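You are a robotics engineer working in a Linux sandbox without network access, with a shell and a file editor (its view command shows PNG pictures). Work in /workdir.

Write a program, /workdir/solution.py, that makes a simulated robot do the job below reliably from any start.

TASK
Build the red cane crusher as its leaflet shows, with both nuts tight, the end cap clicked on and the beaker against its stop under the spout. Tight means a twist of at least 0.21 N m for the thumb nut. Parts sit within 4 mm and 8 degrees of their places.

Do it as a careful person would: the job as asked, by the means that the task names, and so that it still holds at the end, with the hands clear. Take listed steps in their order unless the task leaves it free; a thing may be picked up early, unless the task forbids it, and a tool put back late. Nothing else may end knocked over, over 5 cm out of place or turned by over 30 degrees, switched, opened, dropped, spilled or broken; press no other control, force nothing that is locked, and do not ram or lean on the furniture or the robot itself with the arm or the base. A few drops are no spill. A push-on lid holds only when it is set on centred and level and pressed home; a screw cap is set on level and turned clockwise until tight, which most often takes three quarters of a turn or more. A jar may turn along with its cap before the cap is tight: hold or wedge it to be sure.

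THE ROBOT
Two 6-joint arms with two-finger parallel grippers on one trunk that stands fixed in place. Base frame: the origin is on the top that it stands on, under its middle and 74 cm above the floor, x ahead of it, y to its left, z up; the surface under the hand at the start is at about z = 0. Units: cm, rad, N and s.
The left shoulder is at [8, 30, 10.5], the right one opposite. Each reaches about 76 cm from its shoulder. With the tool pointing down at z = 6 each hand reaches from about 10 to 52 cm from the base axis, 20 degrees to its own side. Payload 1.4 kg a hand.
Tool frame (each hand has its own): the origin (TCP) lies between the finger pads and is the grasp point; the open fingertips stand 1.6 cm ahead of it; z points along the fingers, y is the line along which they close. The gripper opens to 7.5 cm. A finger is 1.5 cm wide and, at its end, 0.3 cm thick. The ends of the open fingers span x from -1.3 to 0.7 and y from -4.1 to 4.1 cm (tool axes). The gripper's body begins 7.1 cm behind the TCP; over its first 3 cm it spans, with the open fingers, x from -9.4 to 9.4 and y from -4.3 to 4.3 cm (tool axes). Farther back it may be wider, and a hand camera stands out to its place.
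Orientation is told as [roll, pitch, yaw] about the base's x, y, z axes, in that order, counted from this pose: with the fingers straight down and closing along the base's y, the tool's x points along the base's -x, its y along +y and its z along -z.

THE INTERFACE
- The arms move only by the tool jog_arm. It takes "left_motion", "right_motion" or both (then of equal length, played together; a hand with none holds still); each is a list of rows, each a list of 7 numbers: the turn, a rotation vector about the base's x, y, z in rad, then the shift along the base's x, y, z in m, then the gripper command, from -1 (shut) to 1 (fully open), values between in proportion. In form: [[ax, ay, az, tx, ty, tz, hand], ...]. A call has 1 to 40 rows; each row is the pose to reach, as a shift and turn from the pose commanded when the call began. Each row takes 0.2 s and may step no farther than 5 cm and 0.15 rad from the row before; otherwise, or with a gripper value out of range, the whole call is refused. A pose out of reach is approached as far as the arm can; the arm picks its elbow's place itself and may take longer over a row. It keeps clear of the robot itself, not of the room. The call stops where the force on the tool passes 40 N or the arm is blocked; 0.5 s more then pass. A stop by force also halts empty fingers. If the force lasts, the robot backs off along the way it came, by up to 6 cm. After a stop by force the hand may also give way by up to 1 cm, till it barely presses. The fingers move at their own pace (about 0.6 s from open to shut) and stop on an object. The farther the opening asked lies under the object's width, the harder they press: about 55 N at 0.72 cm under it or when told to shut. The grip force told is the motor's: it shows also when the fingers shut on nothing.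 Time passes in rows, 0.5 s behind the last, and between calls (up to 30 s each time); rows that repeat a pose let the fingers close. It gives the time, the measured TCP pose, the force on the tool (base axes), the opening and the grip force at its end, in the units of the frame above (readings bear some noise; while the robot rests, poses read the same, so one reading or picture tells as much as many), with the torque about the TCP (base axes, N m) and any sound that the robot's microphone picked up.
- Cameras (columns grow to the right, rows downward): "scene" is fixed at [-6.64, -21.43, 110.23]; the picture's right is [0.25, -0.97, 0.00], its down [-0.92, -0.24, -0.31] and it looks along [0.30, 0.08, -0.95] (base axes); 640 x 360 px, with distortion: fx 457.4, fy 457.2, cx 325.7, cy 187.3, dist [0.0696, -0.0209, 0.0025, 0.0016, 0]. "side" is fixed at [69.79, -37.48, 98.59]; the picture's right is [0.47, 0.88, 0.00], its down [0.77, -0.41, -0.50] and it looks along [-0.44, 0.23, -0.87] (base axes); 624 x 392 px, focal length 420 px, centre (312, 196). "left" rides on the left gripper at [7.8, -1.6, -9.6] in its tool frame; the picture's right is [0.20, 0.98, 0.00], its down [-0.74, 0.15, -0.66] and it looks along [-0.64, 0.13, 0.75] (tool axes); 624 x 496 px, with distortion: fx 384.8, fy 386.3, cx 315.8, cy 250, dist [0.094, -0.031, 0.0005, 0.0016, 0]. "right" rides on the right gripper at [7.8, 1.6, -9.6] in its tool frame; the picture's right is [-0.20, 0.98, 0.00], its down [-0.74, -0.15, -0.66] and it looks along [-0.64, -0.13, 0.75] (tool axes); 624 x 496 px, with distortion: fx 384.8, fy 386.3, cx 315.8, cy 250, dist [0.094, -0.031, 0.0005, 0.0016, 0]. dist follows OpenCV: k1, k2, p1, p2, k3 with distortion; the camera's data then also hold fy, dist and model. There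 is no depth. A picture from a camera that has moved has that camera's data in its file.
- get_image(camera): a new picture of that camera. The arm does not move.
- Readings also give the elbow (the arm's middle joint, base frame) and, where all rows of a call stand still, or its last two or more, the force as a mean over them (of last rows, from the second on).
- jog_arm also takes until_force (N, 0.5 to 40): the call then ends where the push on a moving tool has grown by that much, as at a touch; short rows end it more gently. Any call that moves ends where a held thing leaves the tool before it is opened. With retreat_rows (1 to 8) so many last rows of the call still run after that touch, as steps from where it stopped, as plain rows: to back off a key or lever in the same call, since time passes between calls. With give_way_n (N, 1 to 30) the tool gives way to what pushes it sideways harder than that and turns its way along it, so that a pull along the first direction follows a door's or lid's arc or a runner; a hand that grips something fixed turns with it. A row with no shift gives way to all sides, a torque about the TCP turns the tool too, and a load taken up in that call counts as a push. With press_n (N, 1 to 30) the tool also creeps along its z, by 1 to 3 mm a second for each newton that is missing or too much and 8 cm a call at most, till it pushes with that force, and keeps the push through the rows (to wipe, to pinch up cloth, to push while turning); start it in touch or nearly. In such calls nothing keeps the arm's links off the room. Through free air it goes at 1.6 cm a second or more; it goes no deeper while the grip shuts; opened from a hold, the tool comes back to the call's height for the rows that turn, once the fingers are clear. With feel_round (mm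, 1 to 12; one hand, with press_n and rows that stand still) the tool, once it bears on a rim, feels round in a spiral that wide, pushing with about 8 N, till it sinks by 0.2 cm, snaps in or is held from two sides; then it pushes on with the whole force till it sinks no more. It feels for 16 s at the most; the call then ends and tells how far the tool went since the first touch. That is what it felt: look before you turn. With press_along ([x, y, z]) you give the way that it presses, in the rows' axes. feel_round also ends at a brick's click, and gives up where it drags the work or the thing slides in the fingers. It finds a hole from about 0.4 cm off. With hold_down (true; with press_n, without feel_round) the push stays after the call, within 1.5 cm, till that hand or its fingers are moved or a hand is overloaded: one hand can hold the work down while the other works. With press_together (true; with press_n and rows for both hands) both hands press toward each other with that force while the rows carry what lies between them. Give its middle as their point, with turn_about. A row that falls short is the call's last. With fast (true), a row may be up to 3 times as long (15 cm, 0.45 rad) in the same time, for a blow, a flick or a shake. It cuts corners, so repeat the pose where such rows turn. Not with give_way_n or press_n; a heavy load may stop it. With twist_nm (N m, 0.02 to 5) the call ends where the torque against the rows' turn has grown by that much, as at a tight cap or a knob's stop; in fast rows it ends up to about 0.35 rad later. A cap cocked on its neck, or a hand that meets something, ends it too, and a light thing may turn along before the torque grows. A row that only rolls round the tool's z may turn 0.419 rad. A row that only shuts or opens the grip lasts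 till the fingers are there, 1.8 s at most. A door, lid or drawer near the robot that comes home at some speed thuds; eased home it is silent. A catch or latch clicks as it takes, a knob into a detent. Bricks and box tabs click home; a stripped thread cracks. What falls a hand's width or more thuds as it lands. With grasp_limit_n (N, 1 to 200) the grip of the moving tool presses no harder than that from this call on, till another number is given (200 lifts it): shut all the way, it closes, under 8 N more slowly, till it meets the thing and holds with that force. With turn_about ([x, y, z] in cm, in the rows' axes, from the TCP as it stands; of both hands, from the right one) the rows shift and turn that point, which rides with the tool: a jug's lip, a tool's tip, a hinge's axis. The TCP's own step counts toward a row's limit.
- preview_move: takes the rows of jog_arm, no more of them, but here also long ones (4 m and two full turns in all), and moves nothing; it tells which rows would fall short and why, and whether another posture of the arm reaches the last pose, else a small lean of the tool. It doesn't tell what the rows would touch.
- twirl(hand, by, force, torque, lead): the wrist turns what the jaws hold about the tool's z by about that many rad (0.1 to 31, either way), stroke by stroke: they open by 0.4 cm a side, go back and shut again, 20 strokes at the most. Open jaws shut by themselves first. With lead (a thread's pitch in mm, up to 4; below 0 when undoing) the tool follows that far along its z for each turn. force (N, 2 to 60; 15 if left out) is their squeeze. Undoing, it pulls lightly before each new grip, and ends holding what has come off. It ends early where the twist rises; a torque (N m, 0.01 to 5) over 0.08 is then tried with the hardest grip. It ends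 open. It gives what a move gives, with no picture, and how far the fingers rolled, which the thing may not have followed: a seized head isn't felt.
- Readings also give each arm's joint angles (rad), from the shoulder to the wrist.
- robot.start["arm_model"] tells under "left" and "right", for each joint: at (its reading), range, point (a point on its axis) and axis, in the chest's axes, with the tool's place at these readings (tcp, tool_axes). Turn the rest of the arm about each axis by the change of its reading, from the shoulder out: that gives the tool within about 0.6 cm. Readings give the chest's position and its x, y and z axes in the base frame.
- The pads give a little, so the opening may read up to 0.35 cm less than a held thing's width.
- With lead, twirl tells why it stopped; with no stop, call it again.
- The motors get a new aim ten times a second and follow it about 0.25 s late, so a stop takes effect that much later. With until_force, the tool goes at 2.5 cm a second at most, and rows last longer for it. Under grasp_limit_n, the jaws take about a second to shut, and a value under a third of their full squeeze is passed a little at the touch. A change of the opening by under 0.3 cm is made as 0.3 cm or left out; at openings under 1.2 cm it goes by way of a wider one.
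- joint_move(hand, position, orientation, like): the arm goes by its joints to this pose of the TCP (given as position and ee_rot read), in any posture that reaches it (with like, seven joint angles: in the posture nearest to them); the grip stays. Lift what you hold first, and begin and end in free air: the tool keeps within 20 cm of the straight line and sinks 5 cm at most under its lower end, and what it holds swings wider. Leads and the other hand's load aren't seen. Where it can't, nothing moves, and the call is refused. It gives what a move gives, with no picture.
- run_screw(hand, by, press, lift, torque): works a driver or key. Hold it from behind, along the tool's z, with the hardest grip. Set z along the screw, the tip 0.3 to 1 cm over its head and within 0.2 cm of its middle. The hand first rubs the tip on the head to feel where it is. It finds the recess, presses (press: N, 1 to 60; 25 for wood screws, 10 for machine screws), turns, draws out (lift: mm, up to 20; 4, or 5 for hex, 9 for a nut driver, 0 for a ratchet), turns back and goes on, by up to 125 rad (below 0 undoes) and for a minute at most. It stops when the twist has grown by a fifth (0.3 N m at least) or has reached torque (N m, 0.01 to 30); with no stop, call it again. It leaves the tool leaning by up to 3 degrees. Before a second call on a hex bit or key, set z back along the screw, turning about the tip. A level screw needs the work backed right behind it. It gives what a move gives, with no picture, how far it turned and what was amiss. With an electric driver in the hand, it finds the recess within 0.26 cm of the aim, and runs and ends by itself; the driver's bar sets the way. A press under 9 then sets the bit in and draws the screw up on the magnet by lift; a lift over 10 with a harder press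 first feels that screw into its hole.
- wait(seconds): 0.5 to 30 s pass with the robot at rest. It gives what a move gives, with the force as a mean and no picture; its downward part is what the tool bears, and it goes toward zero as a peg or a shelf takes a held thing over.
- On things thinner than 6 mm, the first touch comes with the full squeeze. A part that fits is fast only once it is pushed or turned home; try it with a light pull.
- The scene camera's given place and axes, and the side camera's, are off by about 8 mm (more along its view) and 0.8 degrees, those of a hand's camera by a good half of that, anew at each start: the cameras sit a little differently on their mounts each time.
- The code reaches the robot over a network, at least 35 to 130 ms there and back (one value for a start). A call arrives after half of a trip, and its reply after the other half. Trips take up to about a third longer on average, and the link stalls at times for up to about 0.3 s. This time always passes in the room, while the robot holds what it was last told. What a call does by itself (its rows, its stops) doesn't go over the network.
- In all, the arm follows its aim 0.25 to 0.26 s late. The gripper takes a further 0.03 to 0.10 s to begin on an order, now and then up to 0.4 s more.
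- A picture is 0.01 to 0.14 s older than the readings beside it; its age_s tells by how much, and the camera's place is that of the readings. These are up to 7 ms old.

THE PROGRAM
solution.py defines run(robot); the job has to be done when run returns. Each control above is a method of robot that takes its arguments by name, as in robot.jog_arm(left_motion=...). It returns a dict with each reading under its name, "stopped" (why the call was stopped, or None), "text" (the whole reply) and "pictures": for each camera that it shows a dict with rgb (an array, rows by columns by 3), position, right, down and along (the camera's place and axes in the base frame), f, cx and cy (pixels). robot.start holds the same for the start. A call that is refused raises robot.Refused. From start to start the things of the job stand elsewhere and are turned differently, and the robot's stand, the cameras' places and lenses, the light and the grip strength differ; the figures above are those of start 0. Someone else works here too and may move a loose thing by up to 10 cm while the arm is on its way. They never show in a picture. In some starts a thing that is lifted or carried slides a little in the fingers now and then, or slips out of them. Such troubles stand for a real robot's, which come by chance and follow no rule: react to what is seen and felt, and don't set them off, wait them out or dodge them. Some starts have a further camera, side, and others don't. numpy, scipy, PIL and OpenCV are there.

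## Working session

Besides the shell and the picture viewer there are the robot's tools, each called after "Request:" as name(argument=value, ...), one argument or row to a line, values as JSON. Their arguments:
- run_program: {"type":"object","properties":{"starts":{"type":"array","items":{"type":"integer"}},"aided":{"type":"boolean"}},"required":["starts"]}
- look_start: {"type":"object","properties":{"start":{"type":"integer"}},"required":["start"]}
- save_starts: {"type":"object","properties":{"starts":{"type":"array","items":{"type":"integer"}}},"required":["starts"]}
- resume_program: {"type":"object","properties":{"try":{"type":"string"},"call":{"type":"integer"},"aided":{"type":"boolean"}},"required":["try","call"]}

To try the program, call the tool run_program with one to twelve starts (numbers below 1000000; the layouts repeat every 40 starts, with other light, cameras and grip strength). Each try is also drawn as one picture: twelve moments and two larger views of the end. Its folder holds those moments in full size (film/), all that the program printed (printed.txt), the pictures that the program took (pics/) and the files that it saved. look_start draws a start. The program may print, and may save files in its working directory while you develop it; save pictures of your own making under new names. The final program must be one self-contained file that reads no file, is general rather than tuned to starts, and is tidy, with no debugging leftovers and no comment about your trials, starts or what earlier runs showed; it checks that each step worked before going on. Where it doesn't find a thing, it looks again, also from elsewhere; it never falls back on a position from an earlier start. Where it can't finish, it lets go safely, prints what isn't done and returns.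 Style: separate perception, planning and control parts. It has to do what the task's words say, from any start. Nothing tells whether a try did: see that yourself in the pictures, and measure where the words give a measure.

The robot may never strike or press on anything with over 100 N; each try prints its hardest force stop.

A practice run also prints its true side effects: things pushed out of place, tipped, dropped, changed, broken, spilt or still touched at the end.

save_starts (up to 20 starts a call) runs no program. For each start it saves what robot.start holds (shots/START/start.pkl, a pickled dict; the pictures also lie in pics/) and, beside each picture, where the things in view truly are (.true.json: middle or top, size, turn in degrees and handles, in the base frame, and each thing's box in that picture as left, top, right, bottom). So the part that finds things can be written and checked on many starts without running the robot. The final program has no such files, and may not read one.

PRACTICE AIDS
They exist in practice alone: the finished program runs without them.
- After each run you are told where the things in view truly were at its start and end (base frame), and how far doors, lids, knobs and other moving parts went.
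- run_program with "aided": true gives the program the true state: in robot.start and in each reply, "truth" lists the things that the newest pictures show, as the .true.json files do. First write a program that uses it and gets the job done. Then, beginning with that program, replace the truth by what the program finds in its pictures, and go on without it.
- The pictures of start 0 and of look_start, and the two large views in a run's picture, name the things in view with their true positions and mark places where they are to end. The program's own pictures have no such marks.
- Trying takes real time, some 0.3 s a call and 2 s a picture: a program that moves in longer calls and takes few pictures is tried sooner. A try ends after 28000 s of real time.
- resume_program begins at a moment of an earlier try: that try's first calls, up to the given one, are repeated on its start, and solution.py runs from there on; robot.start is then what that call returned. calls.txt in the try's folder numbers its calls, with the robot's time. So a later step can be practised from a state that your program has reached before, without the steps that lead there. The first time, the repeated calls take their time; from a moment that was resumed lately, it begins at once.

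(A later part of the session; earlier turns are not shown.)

```bash
cd /workdir; cat src/e_calib.py; cat dev/devrun.py; ls runs | tr '\n' ' '; nproc; free -g
```

```text
# ======================================================================================================================
# Perception: calibrating the arms by the pictures of their cameras
# ======================================================================================================================

def find_features(picture):
    """Slopes and descriptors of the picture's keypoints that do not lie on the robot."""
    grey = cv2.cvtColor(picture.rgb, cv2.COLOR_RGB2GRAY)
    keys, marks = cv2.SIFT_create(1300, contrastThreshold=0.015).detectAndCompute(grey, picture.clear_of_robot())
    if len(keys) < 10:
        return np.zeros((0, 2)), np.zeros((0, 128), np.float32)
    return picture.slopes(np.array([key.pt for key in keys]) - 0.25), np.sqrt(marks / marks.sum(1, keepdims=True))


def find_tracks(pictures):
    """Sightings of points that three pictures or more share: picture numbers, point numbers and slopes."""
    features = [find_features(picture) for picture in pictures]
    first = np.cumsum([0] + [len(slopes) for slopes, _ in features])
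    sights = [picture.frame.world()[:3, 2] for picture in pictures]
    links = [np.zeros((0, 2), int)]
    for a, b in itertools.combinations(range(len(pictures)), 2):
        if sights[a] @ sights[b] < 0.5 or min(len(features[a][0]), len(features[b][0])) < 15:
            continue
        apart = 2 - 2 * features[a][1] @ features[b][1].T
        mine, theirs = np.arange(len(apart)), apart.argmin(1)
        least, mutual = apart[mine, theirs], apart.argmin(0)[theirs] == mine
        apart[mine, theirs] = 4
        pairs = np.c_[mine, theirs][mutual & (least < 0.6 * apart.min(1))]
        if len(pairs) >= 15:
            _, kept = cv2.findEssentialMat(features[a][0][pairs[:, 0]], features[b][0][pairs[:, 1]], np.eye(3),
                                           cv2.USAC_MAGSAC, 0.999, 0.002)
            if kept is not None and kept.sum() >= 15:
                links.append(pairs[kept[:, 0] > 0] + first[[a, b]])
    links = np.concatenate(links)
    _, track = connected_components(sparse.coo_matrix((np.ones(len(links)), links.T), (first[-1],) * 2), False)
    view = np.repeat(np.arange(len(pictures)), np.diff(first))
    views_of = np.bincount(np.unique(np.c_[track, view], axis=0)[:, 0])
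    kept = ((np.bincount(track) == views_of) & (views_of >= 3))[track]
    return view[kept], np.unique(track[kept], return_inverse=True)[1], np.concatenate([f[0] for f in features])[kept]


def summed(index, values, count):
    """The sums of the values that share an index."""
    pick = sparse.csr_matrix((np.ones(len(index)), (index, np.arange(len(index)))), (count, len(index)))
    return (pick @ values.reshape(len(index), -1)).reshape((count,) + values.shape[1:])


class Calibration:
    """Fits the arms' values, each picture's small stray from them and the points seen, all to the pictures."""
    STRAY = np.r_[[0.12 * DEG] * 3, [0.05] * 3]

    def __init__(self, arms, pictures):
        self.arms, self.pictures = arms, pictures
        self.view, self.point, self.slopes = find_tracks(pictures)
        if len(self.view) < 500:
            raise Trouble("too few features to calibrate the arms by")
        self.count = self.point.max() + 1
        self.strays = np.zeros((len(pictures), 6))
        self._place_cameras()
        for k in range(26):
            if k in (0, 4, 8, 14):
                self._triangulate()
            self._improve(max(0.5, 25 * 0.8 ** k))

    def anchor(self, things, reaches):
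        """Ties the fit to things that stand level on the table, and corrects their poses."""
        frames = [Frame(thing.frame.at, doubt([0.02 * DEG, 0.02 * DEG, 0.2], [3, 3, 0.01])) for thing in things]
        priors = {frame: frame.at for frame in frames}
        for before, reach in zip((np.inf, *reaches), reaches):
            if before > 3:
                outlines = [outline for thing, frame in zip(things, frames) for outline in self._showing(thing, frame)]
            self._improve(0.5, outlines, priors, reach)
        for thing, frame in zip(things, frames):
            thing.frame.at = frame.at

    def _showing(self, thing, frame):
        """A thing's outlines in the pictures of each hand that show the most of it."""
        shape, count = thing.kind.shape, 12 if thing.kind is BASE else 4
        outlines = [Outline(p, shape, frame) for p in self.pictures if p.faces(thing.middle(), shape.size)]
        outlines.sort(key=lambda outline: -outline.lay()[3].sum() * outline.share)
        return [outline for hand in HANDS for outline in [o for o in outlines if o.picture.hand == hand][:count]
                if outline.share > 0.2]

    def _place_cameras(self):
        modelled = [self.arms[picture.hand].camera(picture.read) for picture in self.pictures]
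        self.cameras = nudged(np.array([camera for camera, _ in modelled]), self.strays)
        self.chain = np.c_[np.concatenate([np.kron(np.eye(2)[HANDS.index(picture.hand)], rates)
                                           for picture, (_, rates) in zip(self.pictures, modelled)]),
                           np.eye(self.strays.size)]
        for picture, camera in zip(self.pictures, self.cameras):
            picture.frame.at = camera

    def _triangulate(self):
        cameras = self.cameras[self.view]
        rays = unit((cameras[:, :3, :3] @ np.c_[self.slopes, np.ones(len(self.view))][..., None])[..., 0])
        across = np.eye(3) - 0.997 * rays[:, :, None] * rays[:, None]
        aims = across @ (cameras[:, :3, 3] + 60 * rays)[..., None]
        self.points = np.linalg.solve(*(summed(self.point, a, self.count) for a in (across, aims)))[..., 0]

    def _from_points(self, width):
        """The normal equations of the cameras' steps, and how the points follow such steps."""
        views, axes = len(self.cameras), self.cameras[self.view, :3, :3]
        offsets = self.points[self.point] - self.cameras[self.view, :3, 3]
        local = (offsets[:, None] @ axes)[:, 0]
        depth = np.maximum(local[:, 2:], 3)
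        miss = self.slopes - local[:, :2] / depth
        spread = 1 + dot(miss, miss) / (2 * width) ** 2
        weight = ((local[:, 2] > 3) / width ** 2 / spread ** 2)[:, None, None]
        by_point = np.concatenate([np.broadcast_to(np.eye(2), (len(miss), 2, 2)), (miss - self.slopes)[..., None]], 2)
        by_point = by_point / depth[..., None] @ np.swapaxes(axes, 1, 2)
        by_camera = np.concatenate([by_point @ skew(offsets), -by_point], 2)
        point_t, camera_t = (weight * np.swapaxes(a, 1, 2) for a in (by_point, by_camera))
        firm = summed(self.point, point_t @ by_point, self.count)
        self.sure = (np.linalg.eigvalsh(firm)[:, 0] > 0.3 ** -2) & (np.bincount(self.point, spread < 2) >= 3)
        self.support = np.bincount(self.view, spread < 2, views)
        firm += np.eye(3) * (30 / (norm(self.points - (25, 0, 25)) + 20) ** 2)[:, None, None]
        pull = summed(self.point, point_t @ miss[..., None], self.count).ravel()
        loose = sparse.bsr_matrix((np.linalg.inv(firm), np.arange(self.count), np.arange(self.count + 1))).tocsr()
        ties = sparse.bsr_matrix((camera_t @ by_point, self.point, np.searchsorted(self.view, np.arange(views + 1))),
                                 (6 * views, 3 * self.count)).tocsr()
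        matrix = (sparse.block_diag(summed(self.view, camera_t @ by_camera, views)) - ties @ loose @ ties.T).toarray()
        vector = summed(self.view, camera_t @ miss[..., None], views).ravel() - ties @ (loose @ pull)
        return matrix, vector, lambda step: (loose @ (pull - ties.T @ step)).reshape(-1, 3)

    def _improve(self, width, outlines=(), priors=None, reach=2.0):
        matrix, vector, follow = self._from_points(width / self.pictures[0].focal[0])
        marks, arms = list(priors or ()), [self.arms[hand] for hand in HANDS]
        matrix, vector = np.pad(matrix, (0, 6 * len(marks))), np.pad(vector, (0, 6 * len(marks)))
        if outlines:
            rates, weights, misses = edge_terms(outlines, [p.frame for p in self.pictures] + marks, reach)
            trusted = rates.T * (3 * weights / (1 + (misses / (0.5 * reach)) ** 2) ** 1.5)
            matrix, vector = matrix + trusted @ rates, vector + trusted @ misses
        chain = block_diag(self.chain, np.eye(6 * len(marks)))
        spreads = np.r_[Arm.SPREAD, Arm.SPREAD, np.hypot(self.STRAY, 0.5 * self.strays).ravel()]
        stiffness = block_diag(np.diag(spreads ** -2.0), *[np.linalg.inv(mark.cov) for mark in marks])
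        back = np.concatenate([m.EXPECTED - m.values for m in arms] + [-self.strays.ravel()]
                              + [step_between(mark.at, priors[mark]) for mark in marks])
        step = np.linalg.solve(chain.T @ matrix @ chain + stiffness, chain.T @ vector + stiffness @ back)
        size, ends = len(Arm.EXPECTED), self.chain.shape[1]
        for k, arm in enumerate(arms):
            arm.values += step[k * size:(k + 1) * size]
        for mark, move in zip(marks, step[ends:].reshape(-1, 6)):
            mark.at = nudged(mark.at, move)
        self.strays += step[2 * size:ends].reshape(-1, 6)
        self.points += follow(self.chain @ step[:ends])
        self._place_cameras()


import sys,pickle,time,os,importlib.util,traceback,glob
LOG=open('log.txt','w')
def devlog(*a):
    print(*[np.round(x,2) if isinstance(x,(np.ndarray,float)) else x for x in a],file=LOG,flush=True)
class Spy:
    """counts calls, keeps the metadata of pictures"""
    def __init__(s,r): s.r=r;s.start=r.start;s.Refused=r.Refused;s.n=0;s.last=r.start;s.meta=[];s.drive=None;s.rec=[];s.truth=r.start.get('truth')
    def __getattr__(s,k):
        f=getattr(s.r,k)
        def call(**a):
            r=f(**a);s.n+=1
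            if k=='get_image':
                c=a['camera'];s.truth=r.get('truth');s.meta.append(dict(n=s.n,cam=c,lens={x:y for x,y in r['pictures'][c].items() if x!='rgb'},last={x:y for x,y in s.last.items() if x not in('pictures','truth','text','arm_model')},truth=r.get('truth')))
                pickle.dump(s.meta,open('meta.pkl','wb'))
            else:
                s.last=r
                odd=[(x,r[x]) for x in r if not x.startswith(('left_','right_','time_s','text','pictures','truth','chest','head')) and r[x] and 'joints allow' not in x and 'stops so far' not in x and 'stopped in' not in x]
                if odd: devlog('  !',s.n,k,odd)
            return r
        return call
def which_start(robot):
    p=np.r_[robot.start['left_position'],robot.start['right_position']]
    T=pickle.load(open('/workdir/tmp/startpos.pkl','rb'));return min(T,key=lambda s:norm(T[s]-p))
def unpack_scene(d):
    K={k.name:k for k in COUNTS};S=Scene(Part(BASE,Frame(d['base'],None)),d['wood'] if isinstance(d['wood'],tuple) else tuple(tuple(d['wood'][h]) for h in HANDS))
    S.boards=[(BOARDS[k],Frame(a,None)) for k,a in d['boards']];S.stands=[(STAND,Frame(a,None)) for a in d['stands']];S.clutter=[Solid(*c) for c in d['clutter']]
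    S.parts=[Part(K[n],Frame(grounded(S,K[n],a),doubt(3*DEG,.2))) for n,a in d['parts']];return S
def dev_setup(robot,H):
    s=which_start(robot);d=pickle.load(open(f'/workdir/tmp/scene{s}.pkl','rb'))
    for h in HANDS:
        t=H.drive.tool(h);az=-SIDE[h]*H.drive.joints(h)[0]
        H.drive.play(h,H.drive.line(h,nudged(t,np.r_[-0.45*heading(az+np.pi/2),-2,0,13]),step=2))
    for h in HANDS: H.arms[h].values=d['values'][h].copy()
    H.scene=unpack_scene(d);H.unseen=[];H.floor=0.;devlog('start',s,os.getcwd());return s
NPIC=[0]
def snap(outlines,part):
    """drawn outlines, one panel a picture"""
    ims=[];name=part.kind.name[:3];centre=part.middle() if part.kind in(PLATE,CRANK) else part.frame.world()[:3,3];half=max(4.5,min(12,1.2*part.kind.shape.size))
    for p in dict.fromkeys(o.picture for o in outlines):
        if centre is None: c,k=p.size/2,1.
        else: c,dep=p.project(centre);k=250/(half*p.focal[0]/dep)
        A=np.array([[-k,0,250+k*c[0]],[0,-k,250+k*c[1]]]);im=cv2.warpAffine((255*(p.rgb[:,:,::-1]/255.)**0.8).astype(np.uint8),A,(500,500),flags=cv2.INTER_CUBIC)
        for o in outlines:
            if o.picture is p and len(o.rows):
                for x in o.lay()[1]@A[:,:2].T+A[:,2]: cv2.circle(im,tuple(np.round(x*16).astype(int)),11,(255,255,0),-1,cv2.LINE_AA,4)
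        ims.append(im)
    NPIC[0]+=1;devlog('  v%03d'%NPIC[0]);ims and cv2.imwrite('v%03d_%s.jpg'%(NPIC[0],name),np.hstack(ims))
REC=[]
def record(drive):
    play=drive.play
    def logged(hand,*a,**k):
        r=play(hand,*a,**k);R=drive.readings
        REC.append(dict(hand=hand,aim=drive.aim[hand].copy(),read=drive.read(hand),f=R[hand+'_ft_force'],m=R[hand+'_moment'],load=drive.load[hand],stop=r,t=R['time_s']));pickle.dump(REC,open('rec.pkl','wb'));return r
    drive.play=logged
def save_state(W,robot,tag):
    """checkpoint for resume_program"""
    S=W.scene;d=W.drive
    part=lambda p:(p.kind.name,p.frame.at,p.frame.cov,SEATS.index(p.seat) if p.seat else None)
    st=dict(values={h:W.arms[h].values for h in HANDS},base=S.base.frame.at,wood=S.wood,boards=[(1 if len(sh.fine)>1 else -1,f.at) for sh,f in S.boards],stands=[f.at for _,f in S.stands],clutter=[(c.at,c.half,c.round) for c in S.clutter],parts=[],
        full=[part(p) for p in S.parts],held={h:part(p) for h,p in W.held.items()},drive={k:getattr(d,k) for k in('aim','lead','push','asked','load','wish','readings','lenses')},more={k:getattr(W,k) for k in('done',) if hasattr(W,k)})
    st['drive']['readings']={k:v for k,v in d.readings.items() if k not in('pictures','truth','arm_model')}
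    pickle.dump(st,open('ck_%03d_%s.pkl'%(robot.n,tag),'wb'));devlog('== checkpoint',robot.n,tag,'t=%.0f cpu=%.0f'%(d.readings['time_s'],time.process_time()))
def resume(robot,f):
    st=pickle.load(open(glob.glob('/workdir/runs/'+f+'*.pkl')[0],'rb'));K={k.name:k for k in COUNTS}
    robot.start=dict(st['drive']['readings'],pictures=st['drive']['lenses']);robot.last=robot.start;robot.n=int(f.split('ck_')[1][:3]);W=Builder(robot);S=W.scene=unpack_scene(st)
    for h in HANDS: W.arms[h].values=st['values'][h]
    W.unseen=[];W.floor=0.;vars(W.drive).update(st['drive']);vars(W).update(st['more'])
    S.parts=[Part(K[n],Frame(a,c,S.base.frame if k is not None else None),None if k is None else SEATS[k]) for n,a,c,k in st['full']]
    W.held={h:Part(K[n],Frame(a,c,Frame(W.drive.tool(h)@W.arms[h].mount(),None))) for h,(n,a,c,k) in st['held'].items()};return W

def dump_scene(W,f):
    S=W.scene
    pickle.dump(dict(values={h:W.arms[h].values for h in HANDS},base=S.base.frame.at,wood=S.wood,boards=[(1 if len(sh.fine)>1 else -1,fr.at) for sh,fr in S.boards],stands=[fr.at for _,fr in S.stands],clutter=[(c.at,c.half,c.round) for c in S.clutter],parts=[(p.kind.name,p.frame.at) for p in S.parts]),open(f,'wb'))
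def full(robot,ck=None,last=20):
    robot=Spy(robot);t0=time.time();W=resume(robot,ck) if ck else Builder(robot);end='done'
    try:
        if not ck: W.survey();dump_scene(W,'scene.pkl');devlog('missing',[k.name for k in W.scene.missing()])
        for seat in SEATS[W.done:last]:
            save_state(W,robot,'s%02d'%W.done);devlog('real %.0f'%(time.time()-t0));W.persist(seat);W.done+=1
    except Trouble as e: end=str(e)
    except Exception as e: devlog(traceback.format_exc());end=repr(e)
    save_state(W,robot,'end')
    try: W.leave()
    except Exception as e: devlog(traceback.format_exc())
    LOG.flush();T=sum('TROUBLE' in l for l in open('log.txt'))
    print(W.done,end,'| %d troubles, %d pics, real %.0f cpu %.0f sim %.0f'%(T,len(robot.meta),time.time()-t0,time.process_time(),W.drive.readings['time_s']))
003_start0 004_start0 005_start0 005_start22 005_start7 006_start22 007_start22 008_start0 008_start7 009_start7 010_start7 011_start0 011_start1 011_start2 012_start12 012_start15 012_start16 012_start18 012_start19 012_start21 012_start23 012_start3 012_start30 012_start34 012_start37 012_start8 013_start19 013_start3 013_start8 014_start19 014_start21 014_start3 014_start37 015_start18 015_start21 015_start3 015_start34 016_start18 016_start21 016_start3 017_start3 018_start3 019_start3 020_start3 021_start3 022_start3 023_start0 023_start1 023_start10 023_start11 023_start2 023_start4 023_start5 023_start6 023_start7 023_start9 024_start0 024_start12 024_start16 024_start18 024_start2 024_start20 024_start4 024_start9 025_start13 025_start14 025_start17 025_start22 025_start24 025_start25 025_start26 025_start27 026_start16 026_start2 026_start22 026_start4 027_start0 027_start12 027_start18 027_start20 027_start22 027_start28 027_start29 027_start31 2
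               total        used        free      shared  buff/cache   available
Mem:               3           0           3           0           0           3
Swap:              0           0           0
```

```bash
cd /workdir; cp -r src bak/src_ctx12a; sed -n 1,75p src/h_path.py; grep -n "TRUNK\|FOOT_PLATES" src/b_arm.py; sed -n '/^FOOT_PLATES/,/^def /p' src/b_arm.py | head -30; grep -n "class Trouble" -A8 src/a_geom.py
```

```text
# ======================================================================================================================
# Planning
# ======================================================================================================================

class Space:
    """What one arm, with the balls that ride on its tool, has to keep clear of."""

    def __init__(self, arm, riding, solids, other_arm=(np.full((1, 3), 999.0), np.ones(1)), floor=0.0):
        self.arm, self.riding, self.other_arm, self.floor = arm, riding, other_arm, floor
        solids = list(solids) + TRUNK
        self.at, self.half = np.array([s.at for s in solids]), np.array([s.half for s in solids])
        self.round = np.array([s.round for s in solids])
        self.is_trunk = np.arange(len(solids)) >= len(solids) - len(TRUNK)
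        cells = np.unique(np.floor(riding[:, :3] / 7 + 0.5), axis=0, return_inverse=True)[1].ravel()
        ends = len(riding) + np.cumsum([0] + [len(LINK_BALLS[link]) for link in (3, 2, 1)])
        self.groups = [np.flatnonzero(cells == k) for k in range(cells.max() + 1)]
        self.groups += [np.arange(a, b) for a, b in zip(ends, ends[1:])]

    def _distances(self, points, which):
        p = np.abs((points - self.at[which, None, :3, 3]) @ self.at[which, :3, :3])
        is_round = self.round[which, None]
        d = np.stack([np.where(is_round, np.hypot(p[..., 0], p[..., 1]), p[..., 0]),
                      np.where(is_round, -99, p[..., 1]), p[..., 2]], -1) - self.half[which, None]
        return norm(np.maximum(d, 0)) + np.minimum(d.max(-1), 0)

    def clearance(self, q, enough=4.0, slope=0.0):
        """The least gap in each posture, told up to `enough`. The robot's own parts count as larger than they are.
        With a slope, gaps count the less the farther from the fingertips they lie."""
        q = np.atleast_2d(q)
        gap = np.full(len(q), -9.0)
        valid = self.arm.room(q) > 0
        if valid.any():
            gap[valid] = np.concatenate([self._gaps(part, enough, slope)
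                                         for part in np.array_split(q[valid], valid.sum() // 300 + 1)])
        return gap

    def _gaps(self, q, enough, slope):
        points, radii = self.arm.balls(q, self.riding)
        far = np.r_[norm(self.riding[:, :3]), np.full(len(radii) - len(self.riding), 30.0)]
        radii = radii + slope * np.maximum(far - 2.5, 0)
        wrist, upper = self.groups[-3], self.groups[-1]
        hand = np.arange(wrist[-1] + 1)
        gap = np.minimum(enough, (points[:, hand, 2] - radii[hand]).min(1) - self.floor)
        for group in self.groups:
            middles = points[:, group].mean(1)
            reach = (norm(points[0, group] - middles[0]) + radii[group]).max()
            pad = 1.2 * (self.is_trunk & self.round)
            near = self._distances(middles, slice(None)) - pad[:, None] < reach + gap
            which, posture = np.nonzero(near & ~(self.is_trunk & (group is upper))[:, None])
            found = self._distances(points[posture[:, None], group], which) - radii[group]
            np.minimum.at(gap, posture, found.min(1) - pad[which])
        large = np.flatnonzero(radii > 0.45)
        for mine, (others, sizes), pad in ((large[large <= wrist[-1]], (points[:, upper], radii[upper]), 1.0),
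                                           (large, self.other_arm, 2.8)):
            apart = (dot(points[:, mine], points[:, mine])[..., None] + dot(others, others)[..., None, :]
                     - 2 * points[:, mine] @ np.swapaxes(others, -1, -2))
            gap = np.minimum(gap, (np.sqrt(np.maximum(apart, 0)) - radii[mine, None] - sizes).min((1, 2)) - pad)
        ahead = dot(points[:, wrist].mean(1) - self.arm.foot()[:3, 3], heading(-self.arm.side * q[:, 0]))
        return np.where(ahead > 11.5, gap, -9.0)

    def line_is_free(self, a, b, margin):
        sweep = np.abs(b - a) @ [50, 45, 40, 24, 17, 13]
        share = np.linspace(0, 1, int(sweep / 2.5) + 2)[:, None]
        return all(self.clearance(a + (b - a) * part, margin + 0.1).min() >= margin
                   for part in (share[len(share) // 8::4], share) if len(part))

    def way_out(self, q, wanted, rng):
        """Postures that lead from a tight place to one with a `wanted` gap, in short moves that come no nearer."""
        way, gap = [q], self.clearance(q)[0]
        for _ in range(5):
            if gap >= wanted:
                break
            tool = self.arm.tool(way[-1])
            plain = unit([Z, Z - tool[:3, 2], -tool[:3, 2]])
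            shifts = unit(np.r_[plain, plain, plain, plain[rng.integers(3, size=51)] + rng.normal(0, 0.7, (51, 3))])
18:FOOT_PLATES = [block((2.3, 9.7), (20 * side, 40 * side), (-1, 0.4)) for side in (1, -1)]
19:TRUNK = FOOT_PLATES + [tube(4.2, -1, 8, at=(6, 30)), tube(4.2, -1, 8, at=(6, -30)), tube(5.3, -1, 8.5),
FOOT_PLATES = [block((2.3, 9.7), (20 * side, 40 * side), (-1, 0.4)) for side in (1, -1)]
TRUNK = FOOT_PLATES + [tube(4.2, -1, 8, at=(6, 30)), tube(4.2, -1, 8, at=(6, -30)), tube(5.3, -1, 8.5),
                       rod((1, 0, 7), (-15, 0, 53), 2.2), tube(10, 52, 74, at=(-12, 0)),
                       block((-8, 4.5), (-23, 23), (-1, 12))]


class Arm:
    """An arm's kinematics. Its values tell how it differs from its drawing: the offsets of its joints' readings, the
    joints' sag per N m, and the steps of the camera's mount and of the arm's foot."""
    EXPECTED = np.r_[np.zeros(6), np.array([0, 0.08, 0.1, 0.3, 1.0, 0.5]) * DEG, np.zeros(12)]
    SPREAD = np.r_[np.array([0.3, 1.2, 1.2, 3, 2, 2, 0.01, 0.06, 0.06, 0.2, 0.4, 0.3, 0.6, 0.6, 0.6]) * DEG,
                   [0.4] * 3, np.array([0.4, 1.0, 0.3]) * DEG, 1.5, 0.5, 0.5]

    def __init__(self, hand):
        self.hand, self.side, self.values = hand, SIDE[hand], self.EXPECTED.copy()
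        self.axes = np.array([-self.side * Z, Y, Y, Y, -self.side * X, -self.side * Z])
        self.failed_in = []

    def foot(self):
        return nudged(pose((6.0, 30.0 * self.side, 10.5)), self.values[18:])

    def mount(self):
        """The camera's pose in the tool frame."""
        along = unit([-0.643, 0.1332 * self.side, 0.7543])
        right = unit(np.cross(along, Z))
        return nudged(pose((7.83, -1.62 * self.side, -9.65), np.c_[right, np.cross(along, right), along]),
                      self.values[12:18])

    def frames(self, q):
        """The frames of the six links, each at its joint, and of the tool: shape (..., 7, 4, 4)."""
29:class Trouble(Exception):
30-    """A step did not work."""
31-
32-
33-class Missed(Trouble):
34-    """A part was not where a hand went for it."""
35-
36-
37-# ======================================================================================================================
```

```bash
cd /workdir; for s in 20 28 29 31; do echo "== $s"; sed -n '/_s17\|s17 t=/,$p' runs/027_start$s/log.txt | grep -v "^  v\|^measure\|^real\|^side view\|^hold\|^at grasp\|^sighted\|^plan" | cut -c1-130 | head -48; done
```

```text
== 20
== checkpoint 896 s17 t=1871 cpu=223
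LEG 17 crank right [ 34.   -28.     4.49] 37.5 (0, 0, 1.3) False 5.69
closed crank -0.2 43.4
off [-0.05  0.09  3.76] tilt [-0.16 -0.05] yaw -0.02
peck 3.0 2.42 [-0.   -0.04 -0.  ] [1.3, 2.5, 1.8] 2.4
slide 0.62 0.66 [-0.11 -0.04 -0.  ] [3.4, 2.7, 1.3]
slide -0.25 0.08 [-0.11  0.04 -0.  ] [2.1, 0.0, 7.2]
VERIFY crank 0.47 377.71 [ 0.16 -0.05  0.2 ] [ 1.28 -0.95] 5.08
== checkpoint 920 s18 t=1920 cpu=229
LEG 18 end cap right [ 18.25 -44.05   1.82] 30.0 (0, 0, 0.75) False 2.52
closed end cap -0.11 48.1
off [-0.42 -0.01  2.68] tilt [-0.13  0.29] yaw -59.43
peck 1.0 0.43 [ 0.1  -0.15  0.  ] [0.7, 3.5, 1.9] 2.29
slide -0.25 0.3 [0.13 0.08 0.  ] [-0.2, 0.5, 9.0]
press 6 0.22 [ 0.15 -0.03  0.  ] [-1.4, -1.4, 8.7] []
  ! 938 jog_arm [('heard', 'snap')]
press 9 0.12 [ 0.01 -0.23 -0.  ] [-0.4, 0.3, 14.9] ['snap']
VERIFY end cap 0.75 107.58 [ 0.03 -0.01  0.3 ] [ 0.99 -0.41] -59.04
VERIFY crank 0.79 313.06 [-0.02  0.02  0.19] [ 3.47 -0.22] 2.21
== checkpoint 948 s19 t=1977 cpu=232
LEG 19 beaker left [32.11 13.69  3.27] -30.0 (0, 0, 3.4) False 2.96
closed beaker -0.11 26.4
off [ 0.17 -3.06  0.12] tilt [-1.61  0.74] yaw -108.53
peck 1.1 0.34 [-0.    0.04  0.04] [-2.2, 2.6, -1.4] 4.92
slide -0.25 -0.03 [-0.01  0.02  0.13] [6.5, 1.1, 1.1]
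VERIFY beaker 0.67 287.31 [-0.06  0.01 -0.03] [ 0.   -0.05] -107.52
== checkpoint 970 end t=2019 cpu=236
== 28
== checkpoint 848 s17 t=1814 cpu=195
LEG 17 crank right [ 31.75 -20.83   4.49] 7.5 (0, 0, 1.3) True 9.54
closed crank -0.25 54.5
put [-0.09 -0.09 -0.14]
LEG 17 crank right [ 38.   -45.72   3.35] 37.5 (0, 0, 1.3) False 4.0
closed crank -0.25 54.1
off [ 0.21 -0.19  3.63] tilt [0.08 0.2 ] yaw -0.59
peck 3.0 2.62 [0.03 0.13 0.  ] [0.1, 0.8, 0.8] 2.33
slide 0.82 0.87 [0.02 0.04 0.  ] [1.5, 3.5, 1.7]
slide -0.25 0.1 [0.09 0.17 0.  ] [0.1, 0.7, 5.8]
VERIFY crank 0.53 395.19 [-0.03 -0.09  0.23] [1.65 1.31] -5.99
== checkpoint 887 s18 t=1893 cpu=208
LEG 18 end cap right [ 19.67 -45.93   0.97] -142.5 (0, 0, 0.75) True 9.45
closed end cap -0.09 47.1
put [-0.03 -0.17 -0.06]
inspect [ 20.   -19.67   2.39] 3 3 end cap 141.29 1.13
ok end cap [ 19.84 -19.45   2.41] 141 1.13 91
LEG 18 end cap right [ 19.84 -19.45   2.41] 67.5 (0, 0, 0.75) False 3.01
closed end cap -0.15 46.7
off [-0.21  0.05  2.81] tilt [-0.35  0.38] yaw 86.15
peck 1.0 0.41 [ 0.01 -0.04  0.  ] [1.8, 1.6, 1.9] 2.25
slide -0.25 0.38 [0.21 0.13 0.  ] [0.9, 1.1, 3.4]
press 6 0.1 [ 0.11 -0.06  0.  ] [0.1, -1.0, 7.7] []
press 9 -0.18 [ 0.03 -0.14  0.  ] [0.5, -1.0, 11.6] []
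press 12 -0.54 [ 0.03 -0.26  0.  ] [1.3, 0.7, 11.6] []
press 15 -0.74 [-0.03 -0.46  0.  ] [0.8, 0.9, 14.9] []
press 18 -1.05 [-0.05 -0.58  0.  ] [2.2, 1.0, 19.6] []
press 21 -1.19 [-0.05 -0.64  0.  ] [3.0, 2.7, 24.8] []
  ! 931 jog_arm [('stopped', 'stopped in row 3 (right hand): the arm was blocked; the commanded pose is now the measured one'), ('
press 24 0.07 [0.35 0.19 0.  ] [-1.0, -1.4, 3.2] ['snap']
VERIFY end cap 0.81 90.97 [ 0.2  -0.07  0.31] [-0.98 -0.08] 85.14
VERIFY crank 0.54 307.02 [-0.11 -0.09 -0.01] [ 1.11 -0.47] -7.72
closed crank -0.25 54.7
VERIFY crank 0.56 363.8 [-0.06 -0.1   0.12] [1.86 0.57] 12.4
closed crank -0.25 54.5
VERIFY crank 0.55 368.59 [ 0.1  -0.03  0.18] [ 0.85 -0.17] 12.81
closed crank -0.25 54.5
VERIFY crank 0.57 381.1 [ 0.12 -0.04  0.1 ] [-0.19 -0.36] 12.34
closed crank -0.25 44.4
TROUBLE the crank does not point as the leaflet shows
VERIFY crank 0.72 354.25 [0.04 0.05 0.21] [ 3.16 -0.76] 10.41
closed crank -0.23 44.6
VERIFY crank 0.6 393.3 [0.03 0.   0.26] [2.02 2.53] -3.64
== checkpoint 1030 s19 t=2194 cpu=240
LEG 19 beaker left [26.97 21.79  3.59] -30.0 (0, 0, 3.4) False 2.54
closed beaker -0.29 16.2
off [ 0.06 -3.15  0.29] tilt [0.   0.01] yaw -116.19
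peck 1.1 0.43 [-0.03 -0.13  0.16] [3.8, -0.8, 0.9] 4.75
== 29
== checkpoint 873 s17 t=1809 cpu=209
LEG 17 crank right [ 33.01 -33.53   4.48] 45.0 (0, 0, 1.3) False 5.08
closed crank -0.26 49.5
off [-0.07 -0.13  4.34] tilt [0.92 0.52] yaw 2.06
peck 3.0 2.28 [-0.06 -0.02 -0.  ] [1.1, 2.8, 1.2] 2.34
slide 0.48 0.44 [-0.16  0.03  0.  ] [0.3, 3.8, 1.0]
slide -0.25 0.12 [-0.    0.03  0.  ] [-0.9, 1.4, 6.5]
VERIFY crank 0.46 278.74 [ 0.18  0.03 -0.2 ] [1.28 0.1 ] 7.78
== checkpoint 897 s18 t=1855 cpu=215
LEG 18 end cap right [ 12.29 -51.66   0.97] 142.5 (0, 0, 0.75) True 9.85
closed end cap -0.1 42.8
put [ 0.04 -0.09 -0.16]
inspect [ 28.   -58.32   1.2 ] 3 3 end cap 143.4 1.15
ok end cap [ 28.38 -58.15   1.21] 143 1.15 91
LEG 18 end cap right [ 28.38 -58.15   1.21] 67.5 (0, 0, 0.75) False 3.1
closed end cap -0.16 42.6
off [-0.32 -0.14  2.52] tilt [-0.5   0.01] yaw 154.03
peck 1.0 0.8 [0.11 0.22 0.  ] [-3.0, -2.5, 5.6] 2.24
peck 1.0 0.39 [-0.1  -0.04 -0.  ] [1.0, 1.1, 1.9] 2.24
slide -0.25 0.34 [0.01 0.23 0.  ] [-0.2, -1.0, 4.4]
press 6 0.01 [-0.06  0.22  0.  ] [-0.1, -0.2, 9.2] []
press 9 -0.46 [-0.23  0.15  0.  ] [-1.2, 0.8, 12.1] []
press 12 -0.58 [-0.38  0.07  0.  ] [0.2, -1.0, 13.2] []
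  ! 942 jog_arm [('heard', 'snap')]
press 15 -1.02 [-0.54 -0.04 -0.  ] [0.0, 1.6, 17.1] ['snap']
VERIFY end cap 0.85 87.48 [0.11 0.04 0.33] [-0.29 -1.52] 154.7
VERIFY crank 0.74 347.02 [ 0.04 -0.    0.17] [3.7  0.62] 9.44
closed crank -0.17 42.7
VERIFY crank 0.75 427.89 [ 0.06 -0.08  0.18] [ 3.53 -0.07] 0.31
== checkpoint 967 s19 t=2004 cpu=229
LEG 19 beaker right [23.33 11.62  3.58] -37.5 (0, 0, 3.4) False 1.52
closed beaker -0.18 19.3
off [ 0.31 -2.83  0.08] tilt [-0.58  0.3 ] yaw 149.74
peck 1.1 0.48 [-0.06  0.03 -0.03] [-1.5, -0.9, 0.9] 4.86
slide -0.25 0.0 [-0.02  0.01 -0.01] [-1.1, -8.0, 5.0]
VERIFY beaker 0.63 278.15 [ 0.04 -0.11 -0.06] [0.34 0.2 ] 150.32
== checkpoint 992 end t=2065 cpu=236
== 31
== checkpoint 1031 s17 t=2248 cpu=269
LEG 17 crank right [ 34.61 -31.75   4.49] 37.5 (0, 0, 1.3) False 4.02
closed crank -0.25 56.2
off [-0.18  0.09  3.85] tilt [1.64 0.31] yaw 6.11
peck 3.0 2.23 [-0.07 -0.05  0.  ] [0.9, 1.4, 1.3] 2.35
slide 0.43 0.31 [-0.04  0.01 -0.  ] [0.3, 1.7, 0.6]
slide -0.25 0.14 [ 0.02  0.06 -0.  ] [-2.2, -0.3, 8.7]
VERIFY crank 0.51 373.67 [0.06 0.05 0.25] [0.35 0.59] 12.43
== checkpoint 1054 s18 t=2292 cpu=274
LEG 18 end cap right [ 13.53 -39.54   0.98] 142.5 (0, 0, 0.75) True 9.96
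  ! 1056 jog_arm [('right hand out of reach, approached as far as the arm can', "row 2 (row 2: the arm would meet the robot's body
TROUBLE the right arm stopped on its way (right hand out of reach, approached as far as the arm can)
LEG 18 end cap right [ 13.53 -39.54   0.98] 142.5 (0, 0, 0.75) True 10.26
TROUBLE the end cap is not where it was
inspect [ 13.53 -39.54   1.2 ] 3 3 end cap -49.29 0.05
ok end cap [ 11.07 -45.61   0.98] 209 1.16 180
LEG 18 end cap right [ 11.07 -45.61   0.98] -135.0 (0, 0, 0.75) True 10.2
  ! 1091 jog_arm [('right hand out of reach, approached as far as the arm can', "row 3 (row 3: the arm would meet the robot's body
TROUBLE the right arm stopped on its way (right hand out of reach, approached as far as the arm can)
LEG 18 end cap right [ 11.34 -45.67   1.09] 150.0 (0, 0, 0.75) True 10.41
closed end cap -0.13 46.5
put [-0.08  0.01  0.04]
inspect [28.   27.86  2.39] 3 3 end cap 115.5 0.99
ok end cap [27.59 27.77  2.39] 115 0.99 90
LEG 18 end cap left [27.59 27.77  2.39] 67.5 (0, 0, 0.75) False 3.23
closed end cap -0.15 49.5
off [-0.35  0.15  2.71] tilt [0.58 0.72] yaw -7.37
peck 1.0 0.42 [-0.16  0.03 -0.  ] [1.9, -1.6, 0.8] 2.25
slide -0.25 0.35 [-0.   -0.25  0.  ] [0.8, 0.2, 4.1]
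press 6 0.12 [-0.22  0.01 -0.  ] [1.3, 0.3, 7.4] []
press 9 -0.25 [-0.2   0.13 -0.  ] [0.2, -0.8, 12.0] []
press 12 -0.53 [-0.21  0.19 -0.  ] [0.2, -0.4, 13.0] []
press 15 -0.79 [-0.29  0.3  -0.  ] [-0.4, -0.9, 16.2] []
press 18 -0.99 [-0.29  0.38 -0.  ] [2.4, -2.9, 21.8] []
press 21 -1.14 [-0.44  0.38 -0.  ] [1.6, -2.3, 23.7] []
  ! 1141 jog_arm [('stopped', 'stopped in row 3 (left hand): the arm was blocked; the commanded pose is now the measured one'), ('
press 24 0.09 [-0.04 -0.36  0.  ] [-1.6, 4.7, 3.4] ['snap']
VERIFY end cap 0.79 122.73 [0.06 0.14 0.33] [0.09 0.3 ] -7.19
VERIFY end cap 0.92 182.33 [0.06 0.11 0.33] [0.56 0.3 ] -7.13
VERIFY crank 0.78 417.65 [0.03 0.07 0.22] [2.57 2.24] 23.03
closed crank -0.22 46.5
VERIFY crank 0.75 315.44 [-0.05  0.07  0.2 ] [ 2.65 -0.02] 10.22
closed crank -0.29 56.5
VERIFY crank 0.45 325.15 [ 0.   -0.02 -0.11] [1.18 1.01] -23.36
closed crank -0.22 57.0
VERIFY crank 0.42 452.98 [0.08 0.1  0.07] [ 2.1  -0.23] 8.18
TROUBLE the crank does not point as the leaflet shows
VERIFY crank 0.49 354.75 [0.15 0.01 0.27] [0.87 1.48] 15.32
```

```bash
cd /workdir; sed -n '/s17 t=/,/s19 t=/p' runs/027_start28/log.txt | grep "^  v\|VERIFY\|^off" | cut -c1-100 | tr '\n' '|' | cut -c1-1500; ls runs/027_start28 | grep "^v" | tail -16 | tr '\n' ' '
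```

```text
  v055|off [ 0.21 -0.19  3.63] tilt [0.08 0.2 ] yaw -0.59|  v056|  v057|VERIFY crank 0.53 395.19 [-0.03 -0.09  0.23] [1.65 1.31] -5.99|  v058|off [-0.21  0.05  2.81] tilt [-0.35  0.38] yaw 86.15|  v059|  v060|VERIFY end cap 0.81 90.97 [ 0.2  -0.07  0.31] [-0.98 -0.08] 85.14|  v061|  v062|VERIFY crank 0.54 307.02 [-0.11 -0.09 -0.01] [ 1.11 -0.47] -7.72|  v063|  v064|VERIFY crank 0.56 363.8 [-0.06 -0.1   0.12] [1.86 0.57] 12.4|  v065|  v066|VERIFY crank 0.55 368.59 [ 0.1  -0.03  0.18] [ 0.85 -0.17] 12.81|  v067|  v068|VERIFY crank 0.57 381.1 [ 0.12 -0.04  0.1 ] [-0.19 -0.36] 12.34|  v069|  v070|  v071|VERIFY crank 0.72 354.25 [0.04 0.05 0.21] [ 3.16 -0.76] 10.41|  v072|  v073|VERIFY crank 0.6 393.3 [0.03 0.   0.26] [2.02 2.53] -3.64|
v060_end.jpg v061_end.jpg v062_end.jpg v063_cra.jpg v064_cra.jpg v065_cra.jpg v066_cra.jpg v067_cra.jpg v068_cra.jpg v069_cra.jpg v070_cra.jpg v071_cra.jpg v072_cra.jpg v073_cra.jpg v074_bea.jpg v075_bea.jpg 
```

```bash
cd /workdir; cat > tmp/q4.py <<'E'
import cv2,numpy as np,glob
r='runs/027_start28/'
ims=[cv2.imread(glob.glob(r+f'v{n:03d}*')[0]) for n in (55,56,57,63,64,65,66,72,73)]
ims=[np.hstack([i,np.zeros((500,1000-i.shape[1],3),np.uint8)]) if i.shape[1]<1000 else i[:,:1000] for i in ims]
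cv2.imwrite('tmp/a.png',cv2.resize(np.vstack([np.hstack([ims[0],ims[2]]),np.hstack([ims[4],ims[6]]),np.hstack([ims[7],ims[8]])]),None,fx=.8,fy=.8,interpolation=cv2.INTER_AREA))
E
python3 tmp/q4.py
```

```text
(no output)
```

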